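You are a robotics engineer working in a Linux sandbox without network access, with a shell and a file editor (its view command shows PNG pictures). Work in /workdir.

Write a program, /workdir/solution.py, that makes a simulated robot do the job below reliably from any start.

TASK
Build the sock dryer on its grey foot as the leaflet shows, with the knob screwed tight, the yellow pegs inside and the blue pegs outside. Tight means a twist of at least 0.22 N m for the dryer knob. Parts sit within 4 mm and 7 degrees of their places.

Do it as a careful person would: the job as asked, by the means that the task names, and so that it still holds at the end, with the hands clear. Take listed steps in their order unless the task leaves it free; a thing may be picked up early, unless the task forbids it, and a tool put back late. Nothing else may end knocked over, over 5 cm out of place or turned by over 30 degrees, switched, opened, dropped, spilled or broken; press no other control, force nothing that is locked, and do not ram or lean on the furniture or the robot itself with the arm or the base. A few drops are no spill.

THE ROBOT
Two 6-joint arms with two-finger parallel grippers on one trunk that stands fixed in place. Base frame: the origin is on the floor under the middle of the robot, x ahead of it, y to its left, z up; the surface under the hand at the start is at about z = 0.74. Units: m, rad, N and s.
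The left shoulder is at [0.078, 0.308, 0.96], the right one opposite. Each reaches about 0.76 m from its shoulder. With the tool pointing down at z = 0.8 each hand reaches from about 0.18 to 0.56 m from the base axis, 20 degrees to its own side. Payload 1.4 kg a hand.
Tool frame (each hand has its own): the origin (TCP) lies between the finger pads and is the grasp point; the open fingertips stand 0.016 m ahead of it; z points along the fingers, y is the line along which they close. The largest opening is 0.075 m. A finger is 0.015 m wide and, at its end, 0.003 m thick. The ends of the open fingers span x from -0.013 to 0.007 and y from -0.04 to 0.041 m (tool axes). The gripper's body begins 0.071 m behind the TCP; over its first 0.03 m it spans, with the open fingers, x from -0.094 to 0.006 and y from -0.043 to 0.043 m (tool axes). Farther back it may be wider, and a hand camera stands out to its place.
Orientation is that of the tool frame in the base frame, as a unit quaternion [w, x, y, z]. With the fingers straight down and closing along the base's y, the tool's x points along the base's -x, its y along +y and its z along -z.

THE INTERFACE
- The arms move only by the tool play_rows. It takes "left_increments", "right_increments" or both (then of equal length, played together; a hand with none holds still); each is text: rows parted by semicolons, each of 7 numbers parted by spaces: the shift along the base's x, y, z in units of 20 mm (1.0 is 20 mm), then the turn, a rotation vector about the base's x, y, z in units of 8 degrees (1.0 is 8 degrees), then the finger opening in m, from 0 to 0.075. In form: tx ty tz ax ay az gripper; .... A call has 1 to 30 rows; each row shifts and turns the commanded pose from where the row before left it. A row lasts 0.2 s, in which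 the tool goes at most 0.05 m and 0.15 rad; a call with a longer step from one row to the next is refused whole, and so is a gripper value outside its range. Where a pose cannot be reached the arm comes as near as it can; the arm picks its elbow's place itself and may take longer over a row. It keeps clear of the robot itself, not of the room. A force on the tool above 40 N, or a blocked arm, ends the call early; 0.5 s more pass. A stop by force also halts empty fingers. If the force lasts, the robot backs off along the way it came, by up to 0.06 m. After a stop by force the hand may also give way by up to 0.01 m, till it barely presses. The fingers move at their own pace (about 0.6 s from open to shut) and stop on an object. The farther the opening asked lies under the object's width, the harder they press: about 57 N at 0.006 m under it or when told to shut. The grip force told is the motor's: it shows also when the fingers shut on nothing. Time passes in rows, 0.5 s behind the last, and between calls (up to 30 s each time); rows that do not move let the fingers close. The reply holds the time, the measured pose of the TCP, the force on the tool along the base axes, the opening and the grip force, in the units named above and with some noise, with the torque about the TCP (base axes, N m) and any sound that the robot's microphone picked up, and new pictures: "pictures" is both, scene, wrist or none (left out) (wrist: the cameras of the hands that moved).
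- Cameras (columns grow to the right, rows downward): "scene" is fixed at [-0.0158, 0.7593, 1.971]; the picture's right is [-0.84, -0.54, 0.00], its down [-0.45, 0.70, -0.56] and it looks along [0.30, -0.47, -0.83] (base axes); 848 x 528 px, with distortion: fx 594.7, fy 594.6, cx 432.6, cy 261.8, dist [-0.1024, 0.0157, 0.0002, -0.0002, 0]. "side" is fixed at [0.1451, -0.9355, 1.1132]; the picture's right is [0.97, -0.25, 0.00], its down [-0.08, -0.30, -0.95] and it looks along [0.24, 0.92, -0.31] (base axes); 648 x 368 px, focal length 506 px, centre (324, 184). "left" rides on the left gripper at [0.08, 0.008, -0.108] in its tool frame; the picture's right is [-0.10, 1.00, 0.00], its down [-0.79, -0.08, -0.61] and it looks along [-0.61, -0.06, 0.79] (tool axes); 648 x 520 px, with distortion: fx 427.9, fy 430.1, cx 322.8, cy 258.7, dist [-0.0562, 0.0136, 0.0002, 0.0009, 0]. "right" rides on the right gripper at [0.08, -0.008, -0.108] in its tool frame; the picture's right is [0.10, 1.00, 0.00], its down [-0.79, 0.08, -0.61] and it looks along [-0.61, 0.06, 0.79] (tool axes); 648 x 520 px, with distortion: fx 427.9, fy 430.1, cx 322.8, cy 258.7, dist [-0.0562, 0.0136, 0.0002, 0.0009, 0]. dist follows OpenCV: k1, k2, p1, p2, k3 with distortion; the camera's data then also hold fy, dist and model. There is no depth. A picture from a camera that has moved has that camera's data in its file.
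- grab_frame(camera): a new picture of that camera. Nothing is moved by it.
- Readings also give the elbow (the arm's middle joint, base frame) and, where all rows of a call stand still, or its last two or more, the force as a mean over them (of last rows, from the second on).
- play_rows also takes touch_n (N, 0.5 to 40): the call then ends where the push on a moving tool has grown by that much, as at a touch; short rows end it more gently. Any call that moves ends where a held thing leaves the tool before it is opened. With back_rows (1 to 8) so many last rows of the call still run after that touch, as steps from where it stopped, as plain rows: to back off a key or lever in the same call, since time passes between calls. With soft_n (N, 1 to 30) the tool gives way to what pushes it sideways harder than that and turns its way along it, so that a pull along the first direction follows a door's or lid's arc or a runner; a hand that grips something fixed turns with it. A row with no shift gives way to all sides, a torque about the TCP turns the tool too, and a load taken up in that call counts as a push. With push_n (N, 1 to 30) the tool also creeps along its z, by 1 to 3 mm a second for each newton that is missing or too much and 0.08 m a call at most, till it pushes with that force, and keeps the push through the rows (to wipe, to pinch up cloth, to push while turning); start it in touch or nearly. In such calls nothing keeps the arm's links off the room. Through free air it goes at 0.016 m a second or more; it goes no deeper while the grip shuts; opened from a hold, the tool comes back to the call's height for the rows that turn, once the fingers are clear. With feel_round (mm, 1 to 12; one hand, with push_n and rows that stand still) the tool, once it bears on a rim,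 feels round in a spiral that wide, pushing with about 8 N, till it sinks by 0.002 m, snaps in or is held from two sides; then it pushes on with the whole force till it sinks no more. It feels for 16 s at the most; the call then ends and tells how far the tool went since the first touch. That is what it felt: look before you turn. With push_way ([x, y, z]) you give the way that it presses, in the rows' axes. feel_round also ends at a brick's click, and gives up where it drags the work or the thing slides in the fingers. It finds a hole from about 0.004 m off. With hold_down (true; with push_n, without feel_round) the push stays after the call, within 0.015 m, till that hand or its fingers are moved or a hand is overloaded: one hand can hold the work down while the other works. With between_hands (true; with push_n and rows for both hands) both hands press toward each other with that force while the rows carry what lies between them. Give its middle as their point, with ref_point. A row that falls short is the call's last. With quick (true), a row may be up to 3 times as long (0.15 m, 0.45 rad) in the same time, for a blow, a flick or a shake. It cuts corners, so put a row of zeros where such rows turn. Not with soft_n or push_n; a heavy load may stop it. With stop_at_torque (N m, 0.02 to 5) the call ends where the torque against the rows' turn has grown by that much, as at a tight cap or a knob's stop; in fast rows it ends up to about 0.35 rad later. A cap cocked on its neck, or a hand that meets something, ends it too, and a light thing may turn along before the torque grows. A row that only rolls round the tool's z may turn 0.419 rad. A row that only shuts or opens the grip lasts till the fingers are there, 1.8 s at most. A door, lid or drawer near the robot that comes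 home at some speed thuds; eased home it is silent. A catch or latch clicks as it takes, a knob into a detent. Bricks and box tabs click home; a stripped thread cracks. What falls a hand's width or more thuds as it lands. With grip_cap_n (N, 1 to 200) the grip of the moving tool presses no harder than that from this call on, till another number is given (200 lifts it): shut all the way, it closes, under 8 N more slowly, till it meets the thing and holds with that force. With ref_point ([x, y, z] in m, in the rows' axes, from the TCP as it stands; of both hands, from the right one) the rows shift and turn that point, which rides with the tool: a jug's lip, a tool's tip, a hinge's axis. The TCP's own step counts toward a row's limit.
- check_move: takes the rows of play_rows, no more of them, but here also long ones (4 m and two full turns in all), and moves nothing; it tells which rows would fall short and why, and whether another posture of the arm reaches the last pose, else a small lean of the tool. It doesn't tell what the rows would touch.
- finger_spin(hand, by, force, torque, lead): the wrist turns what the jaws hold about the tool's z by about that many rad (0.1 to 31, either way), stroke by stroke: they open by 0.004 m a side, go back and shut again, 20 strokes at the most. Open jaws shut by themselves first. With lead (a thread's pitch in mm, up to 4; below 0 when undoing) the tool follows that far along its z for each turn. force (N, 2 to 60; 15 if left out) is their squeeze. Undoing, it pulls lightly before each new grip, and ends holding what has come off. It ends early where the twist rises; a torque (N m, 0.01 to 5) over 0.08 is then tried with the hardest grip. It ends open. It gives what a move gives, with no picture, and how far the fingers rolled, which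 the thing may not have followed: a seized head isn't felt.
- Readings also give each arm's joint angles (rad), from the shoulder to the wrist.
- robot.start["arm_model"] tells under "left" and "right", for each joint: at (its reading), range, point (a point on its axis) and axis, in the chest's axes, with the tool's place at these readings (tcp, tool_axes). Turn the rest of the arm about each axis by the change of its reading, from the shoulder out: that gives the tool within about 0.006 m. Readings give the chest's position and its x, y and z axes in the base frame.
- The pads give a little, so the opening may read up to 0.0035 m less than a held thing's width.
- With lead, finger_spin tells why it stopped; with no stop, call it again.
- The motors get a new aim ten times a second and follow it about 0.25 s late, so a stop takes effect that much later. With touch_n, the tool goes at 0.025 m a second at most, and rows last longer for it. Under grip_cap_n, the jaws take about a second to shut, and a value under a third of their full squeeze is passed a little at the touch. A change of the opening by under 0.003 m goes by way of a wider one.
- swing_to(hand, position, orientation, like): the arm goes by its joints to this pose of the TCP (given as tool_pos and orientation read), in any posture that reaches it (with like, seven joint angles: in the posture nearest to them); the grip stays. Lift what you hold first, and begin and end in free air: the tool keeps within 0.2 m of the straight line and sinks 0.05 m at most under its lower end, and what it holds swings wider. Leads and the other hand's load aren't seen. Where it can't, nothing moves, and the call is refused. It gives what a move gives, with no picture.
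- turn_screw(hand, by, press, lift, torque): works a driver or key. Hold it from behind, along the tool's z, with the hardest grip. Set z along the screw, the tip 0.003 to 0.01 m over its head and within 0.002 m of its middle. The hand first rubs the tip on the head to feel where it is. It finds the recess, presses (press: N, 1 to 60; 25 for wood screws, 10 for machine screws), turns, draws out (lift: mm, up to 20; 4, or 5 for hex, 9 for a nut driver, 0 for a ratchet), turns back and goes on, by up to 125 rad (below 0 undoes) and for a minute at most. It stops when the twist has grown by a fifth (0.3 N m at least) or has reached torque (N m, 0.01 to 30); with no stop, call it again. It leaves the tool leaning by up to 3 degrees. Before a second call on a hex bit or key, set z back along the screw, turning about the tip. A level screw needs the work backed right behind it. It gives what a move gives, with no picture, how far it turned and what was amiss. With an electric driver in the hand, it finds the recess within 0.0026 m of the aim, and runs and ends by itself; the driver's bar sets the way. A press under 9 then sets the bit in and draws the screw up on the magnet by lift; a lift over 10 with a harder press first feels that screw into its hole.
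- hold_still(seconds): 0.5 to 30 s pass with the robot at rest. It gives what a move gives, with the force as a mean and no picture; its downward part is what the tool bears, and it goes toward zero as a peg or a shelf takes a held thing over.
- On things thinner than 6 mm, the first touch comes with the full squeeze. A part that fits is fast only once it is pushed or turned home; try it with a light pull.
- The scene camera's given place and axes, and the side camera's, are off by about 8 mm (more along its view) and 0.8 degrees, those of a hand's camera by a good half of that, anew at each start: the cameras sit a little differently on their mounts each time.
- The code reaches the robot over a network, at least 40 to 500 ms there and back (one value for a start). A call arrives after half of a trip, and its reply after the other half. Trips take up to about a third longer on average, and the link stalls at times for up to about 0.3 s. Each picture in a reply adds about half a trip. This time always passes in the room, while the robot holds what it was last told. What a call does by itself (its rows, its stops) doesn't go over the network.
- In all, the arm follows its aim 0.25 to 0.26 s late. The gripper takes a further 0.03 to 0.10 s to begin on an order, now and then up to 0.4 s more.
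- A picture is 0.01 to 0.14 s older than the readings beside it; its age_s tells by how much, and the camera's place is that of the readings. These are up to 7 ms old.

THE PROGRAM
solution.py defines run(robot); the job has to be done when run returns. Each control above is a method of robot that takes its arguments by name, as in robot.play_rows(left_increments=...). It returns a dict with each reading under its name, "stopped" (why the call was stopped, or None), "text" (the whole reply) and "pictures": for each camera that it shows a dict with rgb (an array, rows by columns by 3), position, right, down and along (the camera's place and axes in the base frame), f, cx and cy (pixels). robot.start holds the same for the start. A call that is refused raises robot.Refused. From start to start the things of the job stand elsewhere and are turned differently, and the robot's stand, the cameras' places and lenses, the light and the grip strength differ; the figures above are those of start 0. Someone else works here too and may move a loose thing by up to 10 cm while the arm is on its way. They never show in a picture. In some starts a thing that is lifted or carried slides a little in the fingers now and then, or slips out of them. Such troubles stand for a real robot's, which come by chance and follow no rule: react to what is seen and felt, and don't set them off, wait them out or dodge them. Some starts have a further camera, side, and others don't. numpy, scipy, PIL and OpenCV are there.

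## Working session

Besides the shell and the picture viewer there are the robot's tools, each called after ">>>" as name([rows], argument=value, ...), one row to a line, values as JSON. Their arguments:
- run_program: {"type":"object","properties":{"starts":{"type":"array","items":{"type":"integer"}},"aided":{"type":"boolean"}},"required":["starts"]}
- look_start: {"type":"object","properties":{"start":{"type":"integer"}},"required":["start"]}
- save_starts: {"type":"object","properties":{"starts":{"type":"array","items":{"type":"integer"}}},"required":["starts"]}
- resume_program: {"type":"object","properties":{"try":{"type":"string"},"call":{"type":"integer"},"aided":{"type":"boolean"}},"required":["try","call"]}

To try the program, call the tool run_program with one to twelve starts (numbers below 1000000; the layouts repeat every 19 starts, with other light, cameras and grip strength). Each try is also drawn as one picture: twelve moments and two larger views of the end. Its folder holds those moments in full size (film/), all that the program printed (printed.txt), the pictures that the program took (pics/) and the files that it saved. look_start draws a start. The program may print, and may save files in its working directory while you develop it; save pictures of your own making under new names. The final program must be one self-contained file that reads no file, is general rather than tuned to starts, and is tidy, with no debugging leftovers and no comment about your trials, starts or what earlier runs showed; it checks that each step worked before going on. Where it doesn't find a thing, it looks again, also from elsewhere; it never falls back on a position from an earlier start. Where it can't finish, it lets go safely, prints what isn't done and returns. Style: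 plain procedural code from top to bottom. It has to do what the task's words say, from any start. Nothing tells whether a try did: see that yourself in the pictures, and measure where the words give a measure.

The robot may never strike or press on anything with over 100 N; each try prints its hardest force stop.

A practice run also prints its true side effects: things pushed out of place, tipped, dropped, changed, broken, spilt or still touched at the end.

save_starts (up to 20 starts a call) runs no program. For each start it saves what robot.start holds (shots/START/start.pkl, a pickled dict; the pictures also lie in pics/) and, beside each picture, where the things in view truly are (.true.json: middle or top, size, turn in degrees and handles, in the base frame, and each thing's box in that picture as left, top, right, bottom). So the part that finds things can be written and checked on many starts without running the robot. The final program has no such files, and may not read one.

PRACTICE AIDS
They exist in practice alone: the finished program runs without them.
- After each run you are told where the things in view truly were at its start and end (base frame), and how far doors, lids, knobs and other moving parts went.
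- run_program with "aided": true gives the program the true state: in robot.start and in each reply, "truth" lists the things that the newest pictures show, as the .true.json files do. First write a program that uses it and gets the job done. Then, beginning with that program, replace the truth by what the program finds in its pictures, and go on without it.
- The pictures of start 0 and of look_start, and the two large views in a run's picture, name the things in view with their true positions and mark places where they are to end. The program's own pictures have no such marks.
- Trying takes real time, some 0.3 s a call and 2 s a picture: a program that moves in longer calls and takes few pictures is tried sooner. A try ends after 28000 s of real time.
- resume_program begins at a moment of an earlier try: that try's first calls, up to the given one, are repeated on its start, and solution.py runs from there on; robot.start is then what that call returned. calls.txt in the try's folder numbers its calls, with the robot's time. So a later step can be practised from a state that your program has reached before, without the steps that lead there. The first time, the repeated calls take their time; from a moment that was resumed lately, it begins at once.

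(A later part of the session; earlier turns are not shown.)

```bash
cd /workdir && ls && wc -l src/* x_dev.py && cat build.py && cat x_dev.py
```

```text
__pycache__
build.py
cal1.pkl
cal1.py
cal1.txt
cal2.py
cal3.pkl
cal3.py
cal4.pkl
cal4.py
col1.py
core.py
cover.py
d1.txt
d2.txt
dev.py
dry.py
dry.txt
du.py
e1.py
e2.py
e3.py
e4.py
e5.py
ed.py
eng.py
fr1.py
fr2.py
geo.py
kin.py
lg.py
log.txt
models.py
ov.py
p.prof
pics
runs
sheet.py
shots
solution.py
src
src_018
src_019
src_021
start0
t1.pkl
t1.py
t10.py
t11.py
t12.py
t13.py
t14.pkl
t14.py
t15.py
t16.py
t17.py
t18.py
t19.py
t2.py
t20.py
t21.py
t22.py
t23.py
t24.py
t3.py
t30.py
t31.py
t32.py
t33.py
t34.py
t35.py
t36.py
t37.py
t38.py
t39.py
t4.py
t40.py
t41.py
t42.py
t43.py
t44.py
t45.py
t46.py
t5.py
t50.py
t51.py
t52.py
t53.py
t54.py
t55.py
t56.py
t57.py
t58.py
t6.py
t60.py
t61.py
t62.py
t63.py
t64.py
t65.py
t66.py
t67.py
t7.py
t8.pkl
t8.py
t9.py
texts.txt
tools_list.py
util.py
v
x_chk.py
x_dev.py
x_lab.py
x_play.py
x_survey.py
   158 src/10_geom.py
   213 src/15_models.py
   206 src/20_move.py
   238 src/30_vision.py
    86 src/35_calibrate.py
   204 src/40_room.py
   366 src/50_find.py
   255 src/60_plan.py
   703 src/70_handle.py
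   355 src/80_job.py
    64 x_dev.py
  2848 total
import glob,sys
src=''.join(open(f).read() for f in sorted(glob.glob('/workdir/src/[0-9]*.py')))
open('/workdir/core.py','w').write(src)
extra=''.join('\n'+open(f).read() for f in sys.argv[1:])
open('/workdir/solution.py','w').write(src+extra)
print(len(src.splitlines()),'lines')
import pickle,time,os,traceback,builtins
STOP=None
MAXCALLS=1400
VERBOSE=False
np.set_printoptions(precision=1,suppress=True,linewidth=200)
_TXT=open('texts.txt','w',buffering=1);_LOG=open('log.txt','w',buffering=1);_N=[0];_P=[0];_CUR={}
def print(*a,end='\n'):
    builtins.print(*a,end=end,file=_LOG)
    if a and str(a[0]).startswith('trying again'): _CUR['tr']=_CUR.get('tr',0)+1;builtins.print('  @%d'%_N[0],file=_LOG)
def say(*a): builtins.print(*a);print(*a)
class _Robot:
    def __init__(s,r): s.r=r;s.start=r.start;s.Refused=r.Refused
    def __getattr__(s,k):
        def f(**kw):
            _N[0]+=1;_CUR['n']=_CUR.get('n',0)+1
            if _CUR['n']>MAXCALLS: raise SystemExit('too many calls')
            r=getattr(s.r,k)(**kw)
            builtins.print(_N[0],k,{a:(b.count(';')+1 if 'incr' in a else b) for a,b in kw.items()},r.get('text','')[:1500].replace('\n',' | '),file=_TXT)
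            if 'out of reach' in r.get('text',''): print('  [%d %s]'%(_N[0],r['text'].split('out of reach')[1].split('\n')[0][36:]))
            if r.get('stopped'): print('  [%d stopped: %s]'%(_N[0],r['stopped']))
            for key in r:
                if 'sound' in key and r[key]: print('  [%d %s]'%(_N[0],r[key]))
            if r.get('truth'): _CUR['truth']=r['truth']
            return r
        return f
def _overlay():
    p=_CUR.pop('pic',None)
    if p is None: return
    pickle.dump(dict(pic={a:b for a,b in p.items() if a not in('layers','drawn','rgb','fits','snap')},fits=p.pop('fits',{}),snap=p.pop('snap',None)),open('f%04d.pkl'%p['n'],'wb'))
    im=cv2.resize((255*(p['rgb'][...,::-1]/255.)**0.75).astype(np.uint8),None,fx=2,fy=2,interpolation=cv2.INTER_CUBIC);t=''
    for key,(uv,cr,sc) in p.pop('drawn',{}).items():
        t+=' %s%d'%(key,sc*100)
        for u,c in zip(uv,cr): cv2.circle(im,tuple((((u+.5)*2-.5)*16).astype(int)),16,(0,200,255) if c else (0,0,255),-1,cv2.LINE_AA,4)
    im=im[::-1,::-1].copy();cv2.putText(im,'%d'%p['n']+t,(4,30),0,1,(0,255,255),2);cv2.imwrite('o%04d.jpg'%p['n'],im,[1,88])
_take=take_picture;_fit=fit;_OPEN=[]
def take_picture(hand,pic=None):
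    while len(_OPEN)>1: _CUR['pic']=_OPEN.pop(0);_overlay()
    p=_take(hand,pic);p['n']=_N[0];_OPEN.append(p);_P[0]+=1
    p['snap']=({h:{a:b for a,b in v.items() if a not in('lens','prior')} for h,v in HANDS.items()},{n:dict(v,model=None,failed=0) for n,v in PARTS.items()})
    return p
def fit(pic,model,guess,axes,doubt,covers,start=None,spans=(6,4,3,2,2)):
    f=_fit(pic,model,guess,axes,doubt,covers,start,spans)
    if f['count'] and any(pic is p for p in _OPEN):
        key=next((k for k,m in list(MODELS.items())+list(HEADS.items()) if np.array_equal(m['blocks'],model['blocks'])),'f')[:3]+('' if len(model['blocks'])!=2 or model['colour']!=PLAIN else '%d'%(carry(guess,model['middle'])[:2].sum()*25%10))
        _,_,uv,_,cr=outline(pic,model,f['T'],covers);old=pic.setdefault('fits',{}).get(key)
        if old is None or f['evidence']>old['evidence']:
            pic.setdefault('drawn',{})[key]=(uv,cr,f['match']);pic['fits'][key]=dict(T=f['T'],guess=guess,axes=axes,doubt=doubt,cov=covers,match=f['match'],score=f['score'],count=f['count'],evidence=f['evidence'],n=len(model['edges']))
    return f
def checkpoint(k):
    S={a:b for a,b in STATE.items() if a not in('robot','aligned','reply')};H={h:dict(v,lens={a:b for a,b in v['lens'].items() if a not in('layers','drawn','fits','snap')}) for h,v in HANDS.items()}
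    pickle.dump((k,_N[0],S,H,{n:dict(p,model=None) for n,p in PARTS.items()}),open('cp%d.pkl'%_N[0],'wb'));print('== step',k,'call',_N[0],'pics',_P[0],'cpu %.0f'%time.process_time())
_open=open_steps
def open_steps():
    s=_open();k=s[0][0] if s else 'end'
    if k!=_CUR.get('step') and 'lens' in HANDS['left']: _CUR['step']=k;checkpoint(k)
    if k==STOP: raise SystemExit('stop')
    return s
_run=run
def run(robot):
    try: _run(_Robot(robot))
    except BaseException as e:
        print(traceback.format_exc());say('ended:',repr(e)[:200])
    say('step',_CUR.get('step'),'calls',_N[0],'cpu %.0f'%time.process_time(),'troubles',_CUR.get('tr',0))
    while _OPEN: _CUR['pic']=_OPEN.pop(0);_overlay()
```

```bash
cd /workdir && cat src/80_job.py
```

```text
# ---------------------------------------------------------------- making room

BEST_SITE = np.array([0.295, 0.025])
DRYER_ROOM = make_model(TEAL, [MODELS['dish']['edges'][:, :14]], [(0, 0, 119, 0, 18, 33), (0, 0, 70, 0, 0, 18), (0, 0, 12, 0, 33, 232)])
DRYER_BLOCKS = np.vstack([DRYER_ROOM['blocks'], np.array([0, 0, 121, 0, 215, 225]) * MM])
SMALL = ('arm', 'hub', 'knob')


def way_gap(name, sites):
    """For each site, the gap between a thing and the foot on its way there, and between it and the dish there."""
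    foot, part = PARTS['foot']['T'][:3, 3], PARTS[name]
    ways = shift(foot + np.linspace(0, 1, 9)[:, None, None] * (sites - foot))
    gaps = gap_to(load_balls('foot', ways), part['model'], part['T'])
    balls = stuffing(DRYER_ROOM)
    return np.where(gaps[1:].min(0) < gaps[0] - 0.001, gaps[1:].min(0), 0.05), gap_to((sites[:, None] + balls[:, :3], balls[:, 3]), part['model'], part['T'])


def choose_site():
    """Where the dryer is built: both hands must reach its top, and the dish needs room."""
    sites = np.mgrid[0.29:0.4:0.01, -0.04:0.14:0.01, TABLE:TABLE + 0.5].reshape(3, -1).T
    costs = norm((sites[:, :2] - BEST_SITE) * [60, 30])
    for name, part in PARTS.items():
        if name != 'foot' and part['on'] is None:
            way, room = way_gap(name, sites)
            if part['kind'] in SMALL:
                costs += 0.5 * ((way < 0.012) | (room < 0.022))
            else:
                costs += 400 * np.maximum(0.012 - way, 0) + (name != 'dish') * 400 * np.maximum(0.014 - room, 0)
    return sites[costs.argmin()]


def with_dryer(site):
    return np.vstack([ROOM, DRYER_BLOCKS + [site[0], site[1], 0, 0, TABLE, TABLE]])


def within_reach(name, room):
    costs = grips(PARTS[name]['kind'])['firm']
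    return any((np.isfinite(taking_costs(hand, name, PARTS[name]['T'], costs, room=room))).sum() > 3 for hand in SIDE)


def free_spots(name, pose, turning):
    """Poses like this one on free spots of the table, well clear of the dryer and of the foot's way; the best first."""
    part, site, random = PARTS[name], STATE['site'], STATE['random']
    centres, radii = load_balls(name, pose)
    places = random.uniform([0.26, -0.48, 0], [0.55, 0.5, 0], (900, 3)) + UP * (TABLE - (centres[:, 2] - radii).min())
    spots = shift(places) @ turn(2, random.normal(0, turning, len(places))) @ shift(carry(pose, part['model']['middle']) * [-1, -1, 0]) @ pose
    balls = load_balls(name, spots)
    gap = np.min([clearance(balls, [name], ROOM[1:]), gap_to(balls, DRYER_ROOM, shift(site))] +
                 [gap_to(balls, MODELS['foot'], shift(p)) for p in np.linspace(PARTS['foot']['T'][:3, 3], site, 5)], 0)
    liking = 4 * norm((places - middle_of(part))[:, :2]) + 3 * np.maximum(places[:, 0] - 0.42, 0) + 60 * (0.05 - gap) + 9 * (gap < 0.02)
    return spots[np.argsort(liking)[:min((gap > 0.02).sum(), 50)]]


def move_aside(name):
    """Lays a small part on a free spot."""
    part, table = PARTS[name], grips(PARTS[name]['kind'])
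    spots = free_spots(name, part['T'], 1.2)
    best = (np.inf, None, None, None)
    for hand in SIDE:
        costs = taking_costs(hand, name, part['T'], table['cost'] + part['failed'])
        for rank, spot in enumerate(spots):
            if costs.min() + 0.03 * rank < best[0]:
                total = taking_costs(hand, name, spot, costs, 60, with_dryer(STATE['site'])) + 0.03 * rank
                best = min(best, (total.min(), hand, total.argmin(), spot), key=lambda b: b[0])
    _, hand, number, spot = best
    if hand is None:
        raise Trouble('no way to move the ' + name)
    print('aside', name, hand, '%.1f' % _)  # DEBUG
    take_up(hand, name, number)
    put_away(hand, [spot])


def set_down(hand, spot):
    H = HANDS[hand]
    name = H['holds']
    travel(hand, shift(UP * 0.035) @ spot @ inv(H['grasp']))
    slide_to(hand, shift(UP * 0.006) @ spot @ inv(H['grasp']))
    press(hand, [shift(-UP * 0.003) @ spot @ inv(H['grasp'])], [NONE])
    let_go(hand, 'loose', back=STANDOFF)
    PARTS[name]['failed'] = 0
    note(name, spot, [])
    locate(take_picture(hand), name)


def put_away(hand, wanted=()):
    """Lays down what a hand holds: where it is wanted, or in a pose in which it rests, or else as low as the hand can hold it."""
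    H = HANDS[hand]
    name, part = H['holds'], PARTS[H['holds']]
    rests = rests_of(part['kind'])[::2]
    anyhow = [pointing(NONE, 0, lean * DEG) @ turn(0, roll * DEG) @ H['grasp'] for lean in range(-30, 76, 15) for roll in (-40, 0, 40)]
    for given, poses in ((wanted, []), ([T for on, T, _ in part['homes'] if on is None], rests), ([], anyhow)):
        spots = np.array([*given, *[T for pose in poses for T in free_spots(name, pose, 3)], EYE])
        at, middles = spots @ inv(H['grasp']), carry(spots, part['model']['middle'])
        costs = 4 * norm(middles - middle_of(part)) + 150 * (middles[:, 2] - TABLE) * (poses is anyhow)
        costs = stance_costs(hand, np.stack([at, at @ shift(-UP * STANDOFF), shift(UP * 0.04) @ at], 1), np.full(len(at), H['held_width'] + 0.01),
                             np.where(clearance(load_balls(name, spots), [name]) > -0.004, costs, np.inf), [name], least=0)
        if np.isfinite(costs.min()):
            return set_down(hand, spots[costs.argmin()])
    raise Trouble('no place to lay the %s down' % name)


def slide_foot(site):
    """The foot is too heavy to lift; it is drawn over the table by its boss, and turned square to the robot."""
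    table, start = grips('foot'), PARTS['foot']['T']
    goal = shift(site) @ turn(2, heading(start) - wrap(heading(start), np.pi / 2))
    best = (np.inf, None, None)
    for hand in SIDE:
        costs = table['cost'] + table['placing'] + 0.2 * (hand == 'right') + PARTS['foot']['failed']
        for share in (0, 0.5, 1):
            costs = taking_costs(hand, 'foot', blend(start, goal, share), costs, 600)
        best = min(best, (costs.min(), hand, costs.argmin()), key=lambda b: b[0])
    _, hand, number = best
    if hand is None:
        raise Trouble('cannot reach the foot')
    if gap_to_other_hand(hand, gripper_balls(goal @ table['pose'][number], OPEN)) < 0.05:
        park(OTHER[hand])
    take(hand, 'foot', number)
    target = goal @ inv(HANDS[hand]['grasp'])
    upright, lead = tool(hand), lead_for(hand, UP * 6.0, middle_of(PARTS['foot']))
    for _ in range(40):
        now = error_about(upright[:3, 3], tool(hand), upright) * [1, 1, 0, 0, 0, 1]
        miss = error_about(upright[:3, 3], target, upright) * [1, 1, 0, 0, 0, 1] - now
        if norm(miss[:3]) < 0.0055 and abs(miss[5]) < 3 * DEG or norm(STATE['reply'][hand + '_ft_force']) > 26:
            break
        share = min(1, 0.016 / (norm(miss[:3]) + 1e-9), 0.2 / (abs(miss[5]) + 1e-9))
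        step = shift(upright[:3, 3]) @ delta(now + share * miss) @ shift(-upright[:3, 3]) @ upright
        aims = np.linspace(HANDS[hand]['q'], joints_for(hand, step), 4)[[1, 2, 3, 3]] + lead
        if send({hand: links(hand, aims)[3]}):
            break
        lead = aims[-1] - HANDS[hand]['q']
    let_go(hand, 'loose', back=STANDOFF)
    T = PARTS['foot']['T']
    note('foot', shift([*T[:2, 3], TABLE]) @ turn(2, heading(T)), [])
    set_opening(hand, OPEN)
    locate(look(hand), 'foot')


def make_room():
    """One move toward a clear site with the foot on it."""
    if holder():
        return put_away(holder())
    if missing():
        search([], STATE['lost_at'])
    if 'foot' not in PARTS:
        raise Trouble('cannot find the foot')
    site, foot = STATE.setdefault('site', choose_site()), PARTS['foot']['T']
    placed = norm(foot[:3, 3] - site) < 0.012 and abs(wrap(heading(foot), np.pi / 2)) < 7 * DEG
    small = [name for name, part in PARTS.items() if part['kind'] in SMALL]
    for name in small:
        way, room = way_gap(name, (foot[:3, 3] if placed else site)[None])
        if way[0] < 0.012 or room[0] < (0.012 if placed else 0.022):
            return move_aside(name)
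    if not placed:
        return slide_foot(site)
    for name in small:
        if not PARTS[name].get('reach_checked'):
            PARTS[name]['reach_checked'] = True
            if not within_reach(name, with_dryer(site)) and within_reach(name, ROOM):
                return move_aside(name)
    STATE['room_made'] = True


# ---------------------------------------------------------------- the job

ORDER = ('dish', 'post', 'hub', 'arm', 'knob', 'yellow', 'blue')


def holder():
    return next((hand for hand in SIDE if HANDS[hand]['holds']), None)


def fetch(kind):
    """Takes up the part of this kind that is easiest to fit."""
    loose = [name for name in names_of(kind) if PARTS[name]['state'] == 'loose']
    if not loose:
        search([], STATE['lost_at'])
        raise Trouble('no %s at hand' % kind)
    goals = goals_for(kind)
    cost, hand, number, _, name = min([(*plan_direct(name, goals), name) for name in loose], key=lambda p: p[0])
    for other in loose if cost > 3.5 else []:
        cost, hand, number, name = min((cost, hand, number, name), (*plan_hand_over(other, goals), other), key=lambda p: p[0])
        if np.isfinite(cost):
            break
    if hand is None:
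        return move_aside(loose[STATE['random'].integers(len(loose))])
    print('take', name, hand, '%.1f' % cost)  # DEBUG
    take_up(hand, name, number)


def check_seat(pic, name):
    """Makes sure by sight that a part which has been let go sits in its place."""
    part = PARTS[name]
    allowed = 0.012 if name == 'knob' else 0.0035 if part['kind'] in HEADS else 0.0055
    height = lowest_seen(pic, name, allowed)
    if np.isinf(height):
        lose(name)
        find_dryer()
        look_for(name, part)
        raise Trouble('the %s was not seen in its place' % name)
    if height > allowed:
        part.update(state='loose', T=part['T'] @ shift(UP * height))
        raise Trouble('the %s is not home' % name)


def fit_one(kind):
    """Fits one more part of this kind, going on from whatever a hand holds."""
    if holder() and PARTS[HANDS[holder()]['holds']]['kind'] != kind:
        return put_away(holder())
    if not holder():
        return fetch(kind)
    hand = holder()
    place = choose_place(hand)
    if place is None:
        hand = hand_over(hand, goals_for(kind))
        place = choose_place(hand)
    if place is None:
        raise Trouble('cannot reach the place of the ' + kind)
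    on, seat = place
    name = HANDS[hand]['holds']
    put_in(hand, on, seat)
    PARTS[name]['place'] = place
    let_go(hand, 'fitted', on)
    set_pose(name, PARTS[on]['T'] @ seat)
    check_seat(take_picture(hand), name)


def inspect():
    """A last look at the finished dryer; a peg that has left its place is fitted again."""
    pic = find_dryer()
    for name in fitted('yellow') + fitted('blue'):
        check_seat(pic, name)
    for hand in SIDE:
        park(hand)
    STATE['inspected'] = True


# ---------------------------------------------------------------- when something goes wrong

def back_off(hand):
    """Draws a hand out of a tight place: empty fingers open a little; it goes up or back, or sideways if only the robot is near."""
    H = HANDS[hand]
    place, H['place'] = H['place'], None
    if H['holds'] and place:
        draw_out(hand, *place)
    if not H['holds'] and H['opening'] == 0 and H['width'] > 0.004:
        relax(hand, H['width'] + 0.01)
    for _ in range(4):
        if travel_gap(hand, H['q']) < 0.006:
            now = tool(hand)
            ways = [UP * 0.025] + [-0.03 * now[:3, 2]] * (not H['holds'])
            if clearance(present_balls(hand, H['q']), room=ROOM[:1]) > 0.006 and not HANDS[OTHER[hand]]['holds']:
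                ways += list(0.025 * turns(8)[:, :3, 0])
            q = joints_for(hand, shift(np.array(ways)[:, None] * [[0.3], [0.6], [1]]) @ now)
            gaps = np.where(slack(q).min(1) > 0, travel_gap(hand, np.nan_to_num(q)).mean(1), -1)
            if gaps.max() > travel_gap(hand, H['q']) - 0.001:
                slide_to(hand, shift(ways[gaps.argmax()]) @ now, 0.008, free=False)


def look_for(name, part):
    """Looks for a part that has left the fingers, first in the holes that it came from or was going to."""
    for on, T, seat in part['homes']:
        if on in PARTS and norm(carry(T, part['model']['middle']) - STATE['lost_at']) < 0.09:
            T = T if seat is None else PARTS[on]['T'] @ seat
            pic = picture_of(carry(T, part['model']['edges'][::3, :3]), 0.2, 0.32, [on])
            found = track(pic, part['model'], T, [0.004] * 3 + [0.03] * 3, 0.01)
            if found['score'] > 0.6 and found['count'] > 15:
                add_part(name, part['kind'], found['T'], on)
                PARTS[name]['homes'] = part['homes']
                if seat is not None:
                    PARTS[name].update(place=(on, seat), state='fitted')
                    if lowest_seen(pic, name, 0.0035) > (0.012 if name == 'knob' else 0.0035):
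                        PARTS[name]['state'] = 'loose'
                return
    search([], STATE['lost_at'])


def recover(troubles):
    """After a trouble: the hands back off, what is lost is looked for, and a grip that keeps failing is given up."""
    slipped = [(hand, H['holds'], PARTS[H['holds']]) for hand, H in HANDS.items() if has_slipped(hand)]
    for hand, name, _ in slipped:
        HANDS[hand]['holds'] = None
        lose(name)
    for hand in sorted(SIDE, key=lambda h: bool(HANDS[h]['holds'])):
        back_off(hand)
    for _, name, part in slipped:
        look_for(name, part)
    for hand in free_hands() if troubles > 1 else []:
        park(hand)
    if holder() and troubles % 4 == 0:
        put_away(holder())


def attempt_to(action, *arguments, tries=1):
    """Runs an action till it goes through; tells whether it did."""
    for _ in range(tries):
        try:
            action(*arguments)
            return True
        except Exception as trouble:
            print('trying again:', trouble)
            if not isinstance(trouble, Trouble): print(traceback.format_exc())  # DEBUG
    return False


def lower_and_open(hand):
    """The last resort for a held thing: it goes straight down till it touches something, and is let go there."""
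    fall = (load_balls(HANDS[hand]['holds'], PARTS[HANDS[hand]['holds']]['T'])[0][:, 2] - TABLE).min()
    follow({hand: straight(hand, shift(-UP * fall) @ tool(hand))[1:]}, free=False, touch_n=6)
    let_go(hand, 'loose')


def withdraw():
    """Leaves both hands empty and clear of everything."""
    attempt_to(recover, 1, tries=2)
    for hand in SIDE:
        if HANDS[hand]['holds']:
            attempt_to(lambda: HANDS[hand]['holds'] and put_away(hand), tries=3) or attempt_to(lower_and_open, hand)
    for hand in [*SIDE, *SIDE]:
        attempt_to(park, hand)


# ---------------------------------------------------------------- the whole job

def open_steps():
    """The steps of the leaflet that are still open, in their order: name, function, arguments."""
    steps = [] if STATE.get('room_made') else [('the foot', make_room)]
    for kind in ORDER:
        steps += [('%s %d' % (kind, k + 1), fit_one, kind) for k in range(len(fitted(kind)), WANTED[kind])]
        if kind == 'knob' and 'twist' not in PARTS.get('knob', {}):
            steps.append(('tightening the knob', tighten))
    return steps + ([] if STATE.get('inspected') else [('the last look', inspect)])


def build():
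    """Works on the open steps in their order, till none is left or one of them keeps failing."""
    rounds, troubles = {}, {}
    while open_steps():
        name, *step = open_steps()[0]
        rounds[name] = rounds.get(name, 0) + 1
        if rounds[name] > 30 or troubles.get(name, 0) > 11:
            return
        if not attempt_to(*step):
            troubles[name] = troubles.get(name, 0) + 1
            attempt_to(recover, troubles[name], tries=3)


def run(robot):
    set_up(robot)
    if attempt_to(survey, robot):
        build()
    withdraw()
    left = [step[0] for step in open_steps()]
    print('Not done: ' + ', '.join(left) if left else 'The sock dryer is built.')
```

```bash
cd /workdir && cat src/70_handle.py | head -420
```

```text
# ---------------------------------------------------------------- taking things

LONG = ('arm', 'post', 'yellow', 'blue')
LEANING = [0.006, 0.006, 0.006, 0.08, 0.08, 0.12]
IN_GRIP = [0.003, 0.0007, 0.003, 0.015, 0.1, 0.025]
SLID_IN_GRIP = [0.02, 0.0007, 0.02, 0.015, 0.7, 0.025]
BETWEEN_ARMS = np.repeat([0.004, 0.025], 3)
ARM_YAWS = np.arange(-8, 9, 2) * DEG
# Poses in which a part looks much the same.
TWINS = {kind: [shift(MODELS[kind]['middle'] * [1, 1, 0] + UP * height) @ turn(axis, np.pi) @ shift(MODELS[kind]['middle'] * [-1, -1, 0] - UP * height)
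                for axis in axes] for kind, height, axes in (('arm', 0.005, (0, 1, 2)), ('hub', 0.011, (0,)))}


def observe(pic, name, doubt=FINE, reach=0.008, guess=None):
    model, within = appearance(name)
    return track(pic, model, PARTS[name]['T'] if guess is None else guess, doubt, reach, within, yaws=ARM_YAWS if name in fitted('arm') else (0,))


def look(hand):
    """A new picture; the things at rest in it refine the calibration."""
    pic = take_picture(hand)
    for name, part in PARTS.items():
        if part['mark'] and name != 'leaflet' and range_to(pic, middle_of(part)) < 0.45:
            model, within = appearance(name)
            if best_views([pic], model, part['T'], within):
                found = observe(pic, name)
                if found['score'] > 0.62 and found['count'] > 40 and found['strain'] < 3:
                    add_sighting(pic, part['mark'], found)
    calibrate(1)
    return place_camera(pic)


def locate_in_fixture(pic, name):
    """Where a peg stands in the stand, or the post in its block."""
    part = PARTS[name]
    found = observe(pic, part['on'])
    if found['match'] > 0.45:
        set_pose(part['on'], found['T'])
    own = track(pic, HEADS.get(part['kind'], part['model']), part['T'], [0.001] * 3 + [0.015] * 3, 0.002, [name, part['on']])
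    if found['match'] < 0.45 and own['match'] < 0.6:
        note(part['on'], find_again(*appearance(part['on']))[0], [])
        raise Trouble('the %s is not where it was' % part['on'])
    return own['T'] if own['match'] > 0.5 else part['T']


def refit(pic, name, found):
    """A long thing may have slid along itself or come to lean on something; the fit is begun from many poses."""
    sight, length = unit(middle_of(PARTS[name]) - pic['T'][:3, 3]), turn(2, long_heading(name))[:3, 0]
    other = max((observe(pic, name, LEANING, guess=shift(far * sight + along * length) @ PARTS[name]['T'])
                 for far in (-0.008, 0, 0.008) for along in np.arange(-3, 4) * 0.015), key=lambda f: f['evidence'])
    return other if other['evidence'] > found['evidence'] + 15 and other['match'] > 0.75 else found


def may_have_tipped(pic, name, found):
    """Whether another resting pose suits the picture better."""
    middle, part = middle_of(PARTS[name]), PARTS[name]
    place = shift([*middle[:2], level_at(middle)]) @ turn(2, long_heading(name))
    _, T, fits = identify([pic], part['model'], place, rests_of(part['kind']), leave_out=[name])
    return T is not None and fits[0][1]['score'] > found['score'] + 0.06 and fits[0][1]['evidence'] > found['evidence']


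def study(pic, name):
    """Forgets where a thing lies and finds it afresh, beginning with a view of its whole place."""
    whole = picture_of(carry(PARTS[name]['T'], PARTS[name]['model']['edges'][::3, :3]), 0.24, 0.34, [name])
    lose(name)
    known = set(PARTS)
    search([whole, pic], STATE['lost_at'])
    for new in set(PARTS) - known:
        PARTS[new]['studied'] = True


def locate(pic, name):
    """Where a loose thing lies, from a close picture. If that is in doubt, the thing is found afresh."""
    part = PARTS[name]
    if part['on'] in FIXTURES:
        return locate_in_fixture(pic, name)
    guesses = [part['T'] @ turn(2, yaw * DEG) for yaw in ((0, 22, 45, 68) if name in ('foot', 'hub') else (0,))]
    doubt = FINE if part['mark'] else [0.006] * 3 + [0.1] * 3
    found = max((observe(pic, name, doubt, guess=T) for T in guesses), key=lambda f: f['evidence'])
    if found['score'] < 0.85 and not part['on'] and part['kind'] in LONG:
        found = refit(pic, name, found)
    doubtful = not part.pop('studied', False) and found['score'] < 0.85 and not part['on'] and (
        found['match'] < 0.68 or may_have_tipped(pic, name, found))
    if doubtful or found['score'] < 0.45 and found['match'] < 0.7:
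        study(pic, name)
        raise Trouble('the %s is not where it was' % name)
    middle, seen = middle_of(part), inv(pic['T']) @ found['T']
    moved = error_about(middle, found['T'], part['T'])
    if not part['on'] and part['kind'] in LONG and (norm(moved[3:5]) > 4 * DEG or abs(moved[2]) > 0.008):
        part.update(T=found['T'], mark=None)
    elif not part['on'] and (norm(moved[:3]) > 0.004 or norm(moved[3:]) > 4 * DEG):
        turned = heading(found['T'] @ inv(part['T']))
        note(name, shift(middle + moved[:3] * [1, 1, 0]) @ turn(2, turned) @ shift(-middle) @ part['T'], [(pic, found)])
        calibrate()
    return place_camera(pic)['T'] @ seen


def find_again(model, names, enough=0.5):
    """Finds a thing that stands upright, first where it was and then round about; gives its pose and the picture."""
    before = shift(PARTS[names[0]]['T'][:3, 3]) @ turn(2, heading(PARTS[names[0]]['T']))
    rests = turn(2, np.arange(-42, 45, 6) * DEG)
    for far in (0.3, 0.4, 0.46):
        pic = picture_of(carry(before, model['edges'][::6, :3]), far - 0.08, far, names)
        for away in [NONE, *(0.06 * turns(8)[:, :3, 0] if far > 0.35 else [])]:
            support, T, _ = identify([pic], model, shift(away) @ before, rests, away.any(), names)
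            if support > enough:
                print('  again', names[0], '%d' % (support * 100), (error_about(before[:3, 3], T, before) * [1e3, 1e3, 1e3, 57, 57, 57]).round(1))  # DEBUG
                return T, pic
    raise Trouble('cannot see the ' + names[0])


def lose(name):
    STATE['lost_at'] = middle_of(PARTS[name])
    forget(name)


def level_at(point):
    """The height of the table there, or of the dish's floor."""
    dish = PARTS['dish']['T'] if 'dish' in PARTS else shift(UP)
    inside = 0.02 < norm((point - dish[:3, 3])[:2]) < 0.11 and point[2] > dish[2, 3]
    return dish[2, 3] + 0.0032 if inside else TABLE


def long_heading(name):
    axis = PARTS[name]['T'][:3, 0 if PARTS[name]['kind'] in ('arm', 'hub', 'foot', 'knob', 'dish') else 2]
    return np.arctan2(axis[1], axis[0])


def close_on(hand, name, at, grip, width, awkward=False):
    """Goes from the standoff to the pose 'at', shuts the fingers and checks that they have the thing."""
    H = HANDS[hand]
    stopped = slide_to(hand, at @ shift(-UP * 0.016))
    settle(hand, at @ shift(-UP * 0.016), 1.5 * MM, tries=2)
    stopped = stopped or slide_to(hand, at, 0.008, free=False)
    if not stopped and norm((tool(hand) - at)[:3, 3]) < 0.006:
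        settle(hand, at, 1.1 * MM, tries=3)
        off = twist(inv(at) @ tool(hand))
        fingers(hand, 0)
        if -0.004 < H['width'] - width < 0.0025 or awkward and 0.006 < H['width'] < max(width + 0.003, 0.022):
            H.update(holds=name, held_width=H['width'], slips_at=0.004 if awkward else H['width'] - 0.005, grasp=inv(grip @ delta(off * [1, 0, 1, 0, 1, 0])))
            part = PARTS[name]
            if part['state'] == 'loose':
                part['homes'] = [(part['on'], part['T'], None)]
            part.update(state='held', on=None, mark=None)
            take_reading(hand, H['motors'])
            return
    relax(hand, width + 2 * FINGER_GAP)
    slide_to(hand, tool(hand) @ shift(-UP * STANDOFF))
    raise Trouble('could not grip the ' + name)


def set_opening(hand, opening):
    if abs(HANDS[hand]['opening'] - opening) > 0.001:
        fingers(hand, opening)


def take(hand, name, number):
    """Grips a thing at rest with the grip of that number."""
    part, table = PARTS[name], grips(PARTS[name]['kind'])
    grip, width = table['pose'][number], table['width'][number]
    planned = part['T']
    if HANDS[hand]['opening'] > width + 2 * FINGER_GAP:
        set_opening(hand, width + 2 * FINGER_GAP)
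    travel(hand, planned @ grip @ shift(-UP * STANDOFF))
    set_opening(hand, width + 2 * FINGER_GAP)
    T = locate(look(hand), name)
    moved = error_about(middle_of(part), T, planned)
    if norm(moved[:2]) > 0.008 or abs(moved[2]) > 0.012 or norm(moved[3:]) > 9 * DEG:
        print('  moved', (moved * [1e3, 1e3, 1e3, 57, 57, 57]).round())  # DEBUG
        raise Trouble('the %s lies otherwise than thought' % name)
    set_pose(name, T)
    try:
        close_on(hand, name, T @ grip, grip, width, table['cost'][number] >= AWKWARD)
    except Trouble:
        part['failed'] = part['failed'] + 0.5 * (np.abs(table['pose'] - grip).max((1, 2)) < 0.2)
        raise


def take_up(hand, name, number):
    part, on = PARTS[name], PARTS[name]['on']
    take(hand, name, number)
    if 'place' in part:
        draw_out(hand, *part.pop('place'))
    else:
        slide_to(hand, lifted(name, on, tool(hand)), 0.008, free=False)
    if grips(part['kind'])['cost'][number] < AWKWARD:
        see_held(take_picture(hand), True)


def fit_held(pic, hand, may_be_twin):
    """Finds a thing in the fingers, with either camera; it may have slid or swung in them. None if they are out of sight."""
    H, own = HANDS[hand], pic['hand'] == hand
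    gripper, part = pic['tool' if own else 'other_tool'], PARTS[H['holds']]
    model, guess, pad = part['model'], gripper @ H['grasp'], gripper @ shift(UP * 0.008)
    covers = covers_for(pic, carry(guess, model['middle']), model['size'], [H['holds']], 0)
    if len(outline(pic, model, guess, covers)[0]) < 20:
        return None

    def best_near(T, swings, reach, doubt):
        starts = scan(pic, model, pad @ turn(1, np.multiply(swings, DEG)) @ inv(pad) @ T, reach + 25 * (not own), covers)
        fits = [fit(pic, model, T, pad, np.hypot(doubt, BETWEEN_ARMS * (not own)), covers, start, (8, 6, 4, 3, 2, 2)) for _, start in starts[:4]]
        return max(fits, key=lambda f: f['evidence'], default=NO_FIT)

    found = best_near(guess, [0], 8, IN_GRIP)
    if found['match'] < 0.85:
        slid = best_near(guess, range(-45, 46, 5), 50, SLID_IN_GRIP)
        if slid['count'] > 15 and slid['evidence'] > found['evidence'] + 4 + 0.05 * found['count'] and slid['lead'] > found['lead'] + 3:
            found = slid
    rivals = [(T @ twin, [0], 8, IN_GRIP) for twin in TWINS.get(part['kind'], []) * may_be_twin for T in (guess, found.get('T', guess))]
    if part['kind'] == 'arm' and found['match'] < 0.7:
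        rivals += [(guess @ shift([along, 0, 0]), [-10, -5, 0, 5, 10], 40, SLID_IN_GRIP) for along in (-0.04, -0.02, 0.02, 0.04)]
    for T, *search_range in rivals:
        if gap_to(gripper_balls(inv(T) @ gripper, H['width'] + 0.004), model, EYE) > -0.002:
            rival = best_near(T, *search_range)
            found = rival if rival['lead'] > max(found['lead'], 0) + 9 else found
    return found


def see_held(pic, may_be_twin=False):
    """Measures how the thing sits in the fingers of the hand that took the picture."""
    H = HANDS[pic['hand']]
    found = fit_held(pic, pic['hand'], may_be_twin)
    if found is None:
        return NO_FIT
    if found['match'] < 0.4:
        raise Trouble('cannot see the %s in the fingers' % H['holds'])
    change = twist(inv(shift(UP * 0.008)) @ inv(pic['tool']) @ found['T'] @ inv(H['grasp']) @ shift(UP * 0.008)) * [1e3, 1e3, 1e3, 57, 57, 57]  # DEBUG
    if norm(change) > 4: print('  SLID', H['holds'], change.round(), '%d' % (found['match'] * 100))  # DEBUG
    H['grasp'] = inv(pic['tool']) @ found['T']
    PARTS[H['holds']]['T'] = found['T']
    return found


def let_go(hand, state, on=None, back=0.035):
    """Opens the fingers a little and draws them back."""
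    H = HANDS[hand]
    relax(hand)
    PARTS[H['holds']].update(state=state, on=on)
    H.update(holds=None, place=None)
    fingers(hand, H['held_width'] + 0.0095)
    slide_to(hand, tool(hand) @ shift(-UP * back), 0.01)


def revise_grasp(hand, T):
    """Takes over what the other hand saw of a held thing, as far as flat fingers let a thing move."""
    H = HANDS[hand]
    grasps = [H['grasp'] @ twin for twin in [EYE, *TWINS.get(PARTS[H['holds']]['kind'], [])]]
    change, grasp = min(((twist(inv(tool(hand)) @ T @ inv(g)), g) for g in grasps), key=lambda c: norm(c[0][[3, 5]]))
    H['grasp'] = delta(change * [1, 0, 1, 0, 1, 0]) @ grasp


def hand_over(giver, goals):
    """Passes the held thing to the other hand, which grips it so that it can fit it."""
    H, taker = HANDS[giver], OTHER[giver]
    name = H['holds']
    table = grips(PARTS[name]['kind'])
    takes, costs = takers(taker, name, goals)
    _, number, T = plan_meeting(name, giver, inv(H['grasp']), H['held_width'], takes, costs, 8) if len(takes) else (0, None, None)
    if number is None:
        raise Trouble('no way to hand the %s over' % name)
    grip, width = table['pose'][number], table['width'][number]
    travel(giver, T @ inv(H['grasp']))
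    if HANDS[taker]['opening'] > width + 2 * FINGER_GAP:
        set_opening(taker, width + 2 * FINGER_GAP)
    see_held(take_picture(giver))
    travel(taker, PARTS[name]['T'] @ grip @ shift(-UP * STANDOFF))
    set_opening(taker, width + 2 * FINGER_GAP)
    found = fit_held(take_picture(taker), giver, True) or NO_FIT
    if found['match'] < 0.5:
        raise Trouble('the %s hand cannot see the %s' % (taker, name))
    moved = twist(inv(PARTS[name]['T'] @ grip) @ found['T'] @ grip)
    print('  meet', (moved * [1e3, 1e3, 1e3, 57, 57, 57]).round(), '%d' % (found['match'] * 100))  # DEBUG
    if norm(moved[:3]) > 0.011 or norm(moved[3:]) > 6 * DEG:
        revise_grasp(giver, found['T'])
        raise Trouble('the %s sits otherwise in the fingers than thought' % name)
    close_on(taker, name, found['T'] @ grip, grip, width)
    H['holds'] = None
    fingers(giver, H['held_width'] + 2 * FINGER_GAP)
    slide_to(giver, tool(giver) @ shift(-UP * STANDOFF))
    see_held(take_picture(taker), True)
    return taker


# ---------------------------------------------------------------- fitting things

FIRST_DOUBT = np.diag(np.array([0.005, 0.005, 0.003, 0.015, 0.015, 0.06]) ** 2)
DRIFT = np.diag(np.repeat([0.0005, 0.003], 3) ** 2)
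ARM_PLAY = np.diag(np.array([0.0005, 0.0005, 0.0008, 0.03, 0.03, 0.05]) ** 2)


def spread_at(found, spread, point):
    """The uncertainty of a fit, as shift and turn about the point in base axes."""
    R, arm = found['axes'][:3, :3], point - found['axes'][:3, 3]
    move = np.block([[R, np.cross(R.T, arm).T], [0 * R, R]])
    return move @ spread @ move.T


def tip_of(name):
    return carry(PARTS[name]['T'], FITS[PARTS[name]['kind']][1])


def sight_on(pic, on, change, tip):
    """How far a thing is from where it is thought to be (about the point tip), and the spread of that. The hub's arms tell of it too."""
    weights, errors = [], []
    for name in [on] + fitted('arm') * (on == 'hub'):
        aim = observe(pic, name, [0.005, 0.005, 0.002 + 0.002 * (name != on), 0.02, 0.02, 0.06], 0.009, change @ PARTS[name]['T'])
        print('%d n%d' % (aim['match'] * 100, aim['count']), end=' ')  # DEBUG
        if aim['match'] > 0.55 and aim['count'] > (18 if name == on else 30):
            play = spread_at(dict(axes=PARTS[name]['T']), ARM_PLAY * (name != on), tip)
            weights.append(np.linalg.inv(spread_at(aim, np.linalg.inv(aim['information']), tip) + play))
            errors.append(error_about(tip, inv(change) @ aim['unbiased'], PARTS[name]['T']))
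    if not weights:
        return None, None
    spread = np.linalg.inv(sum(weights))
    return spread @ sum(w @ e for w, e in zip(weights, errors)), spread


def align(hand, on, pic):
    """Corrects the pose of the thing 'on' relative to the held one; tells whether the picture shows both."""
    name = HANDS[hand]['holds']
    before = tip_of(name)
    held = see_held(pic) if pic['hand'] == hand else observe(pic, name, [0.004] * 3 + [0.015] * 3, 0.01)
    if held['match'] < 0.5:
        return False
    tip = tip_of(name)
    sight = unit(tip - pic['T'][:3, 3])
    nearer = sight * (sight @ (tip - before))   # a picture tells little about distance, unless the thing has plainly slid
    set_pose(on, shift(nearer) @ PARTS[on]['T'])
    STATE['doubt'][:3, :3] += np.outer(sight, sight) * norm(tip - before - 0.5 * nearer) ** 2
    print('    align', pic['hand'][0], '%d' % (held['match'] * 100), end=' ')  # DEBUG
    error, spread = sight_on(pic, on, held['T'] @ inv(PARTS[name]['T']), tip)
    if error is None:
        return False
    noise = np.diag(np.repeat([0.15 * MM, 0.006], 3) ** 2) + spread + spread_at(held, held['spread'], tip)
    noise[:3, :3] += np.outer(sight, sight) * (3 * MM if name == 'knob' else 1.5 * MM) ** 2
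    doubt = STATE['doubt'] + DRIFT
    gain = doubt @ np.linalg.inv(doubt + noise)
    step = gain @ error
    print((step * [1e3, 1e3, 1e3, 57, 57, 57]).round(1))  # DEBUG
    set_pose(on, shift(tip) @ delta(step) @ shift(-tip) @ PARTS[on]['T'])
    STATE.update(doubt=doubt - gain @ doubt, last_sight=unit(sight * [1, 1, 0]))
    return True


def watch(hand, on, mouth):
    """A picture of the place where the held thing goes in, by the other hand and from a new side."""
    name = HANDS[hand]['holds']
    points = np.vstack([carry(PARTS[n]['T'], PARTS[n]['model']['edges'][:, :3]) for n in (name, on)])
    points = points[np.argsort(norm(points - mouth))[:160:2]]
    return picture_of(points, 0.16, 0.28, [name, on],
                      liking=lambda sight: -np.abs(sight @ STATE['last_sight']) - 1.5 * np.abs(sight[:, 2] + 0.6))


def press(hand, goals, forces, step=0.003):
    """Aims the soft arm through poses that may lie inside what it meets, while its load's tip pushes with these forces."""
    tip, path = tip_of(HANDS[hand]['holds']), []
    leads = [lead_for(hand, force, tip) for force in forces]
    for a, b, before, lead in zip([tool(hand), *goals], goals, [0 * leads[0], *leads], leads):
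        leg = straight(hand, b, a, step)
        if slack(leg).min() < -0.02:
            raise Trouble('out of reach')
        path += list((leg + np.linspace(before, lead, len(leg)))[1:])
    make_way(hand, path)
    if follow({hand: [*path, path[-1]]}, free=False) == FELL_SHORT and not HANDS[OTHER[hand]]['holds']:
        park(OTHER[hand])


def choose_place(hand):
    """The free place that the hand can best reach with its present grip, or None."""
    H = HANDS[hand]
    kind, grip = PARTS[H['holds']]['kind'], inv(H['grasp'])
    table = grips(kind)
    if not np.isfinite(table['placing'][np.abs(table['pose'] - grip)[:, :3].dot([1, 1, 1, 20]).sum(1).argmin()]):
        return None
    costs = placing_costs(hand, H['holds'], grip[None], np.array([H['held_width']]), np.zeros(1), goals_for(kind), least=-0.001)[0]
    return places_for(kind)[costs.argmin()] if np.isfinite(costs.min()) else None


def over_place(hand, on, seat, height, aside=(0, 0), tilt=(0, 0, 0)):
    """The tool's pose when the held thing is this far from its place, and turned about its tip (base axes)."""
    H = HANDS[hand]
    home = PARTS[on]['T'] @ seat
    tip = carry(home, FITS[PARTS[H['holds']]['kind']][1])
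    return shift(tip + home[:3, 2] * height) @ delta([*aside[:2], 0, *tilt]) @ shift(-tip) @ home @ inv(H['grasp'])


def off_place(name, on, seat):
    """How far a thing's tip is from its place, in the place's axes."""
    return carry(inv(PARTS[on]['T'] @ seat), tip_of(name)) - FITS[PARTS[name]['kind']][1]


def line_up(hand, on, seat, thorough):
    """Looks at the held thing and its place; the other hand looks too if the holder can't see both, or if asked."""
    depth, tip, _ = FITS[PARTS[HANDS[hand]['holds']]['kind']]
    seen = align(hand, on, take_picture(hand))
    for _ in range(2):
        if thorough or not seen:
            thorough = False
            seen = align(hand, on, watch(hand, on, carry(PARTS[on]['T'] @ seat, UP * depth + tip))) or seen
    return seen


EDGE_FIRST = dict(dish=-8 * DEG, post=7 * DEG, yellow=10 * DEG, blue=10 * DEG)
FIRST_DEPTH = dict(dish=0.008, post=0.0085, hub=0.009, arm=0.009, knob=0.009, yellow=0.011, blue=0.011)
FALL_HOME = ('dish', 'post', 'hub')


def work(hand, on, seat, steps, pace=0.003):
    """Each step gives the tip's height over its place, its shift aside, its tilt and its push."""
    press(hand, [over_place(hand, on, seat, *step[:3]) for step in steps], [step[3] for step in steps], pace)
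    print('   ', (off_place(HANDS[hand]['holds'], on, seat) / MM).round(1), np.round(STATE['reply'][hand + '_ft_force']), end='')  # DEBUG
    return off_place(HANDS[hand]['holds'], on, seat)[2]


def poise(hand, goal):
    """Brings the held thing's tip to rest at the goal."""
    H = HANDS[hand]
    tip = carry(H['grasp'], FITS[PARTS[H['holds']]['kind']][1])
```

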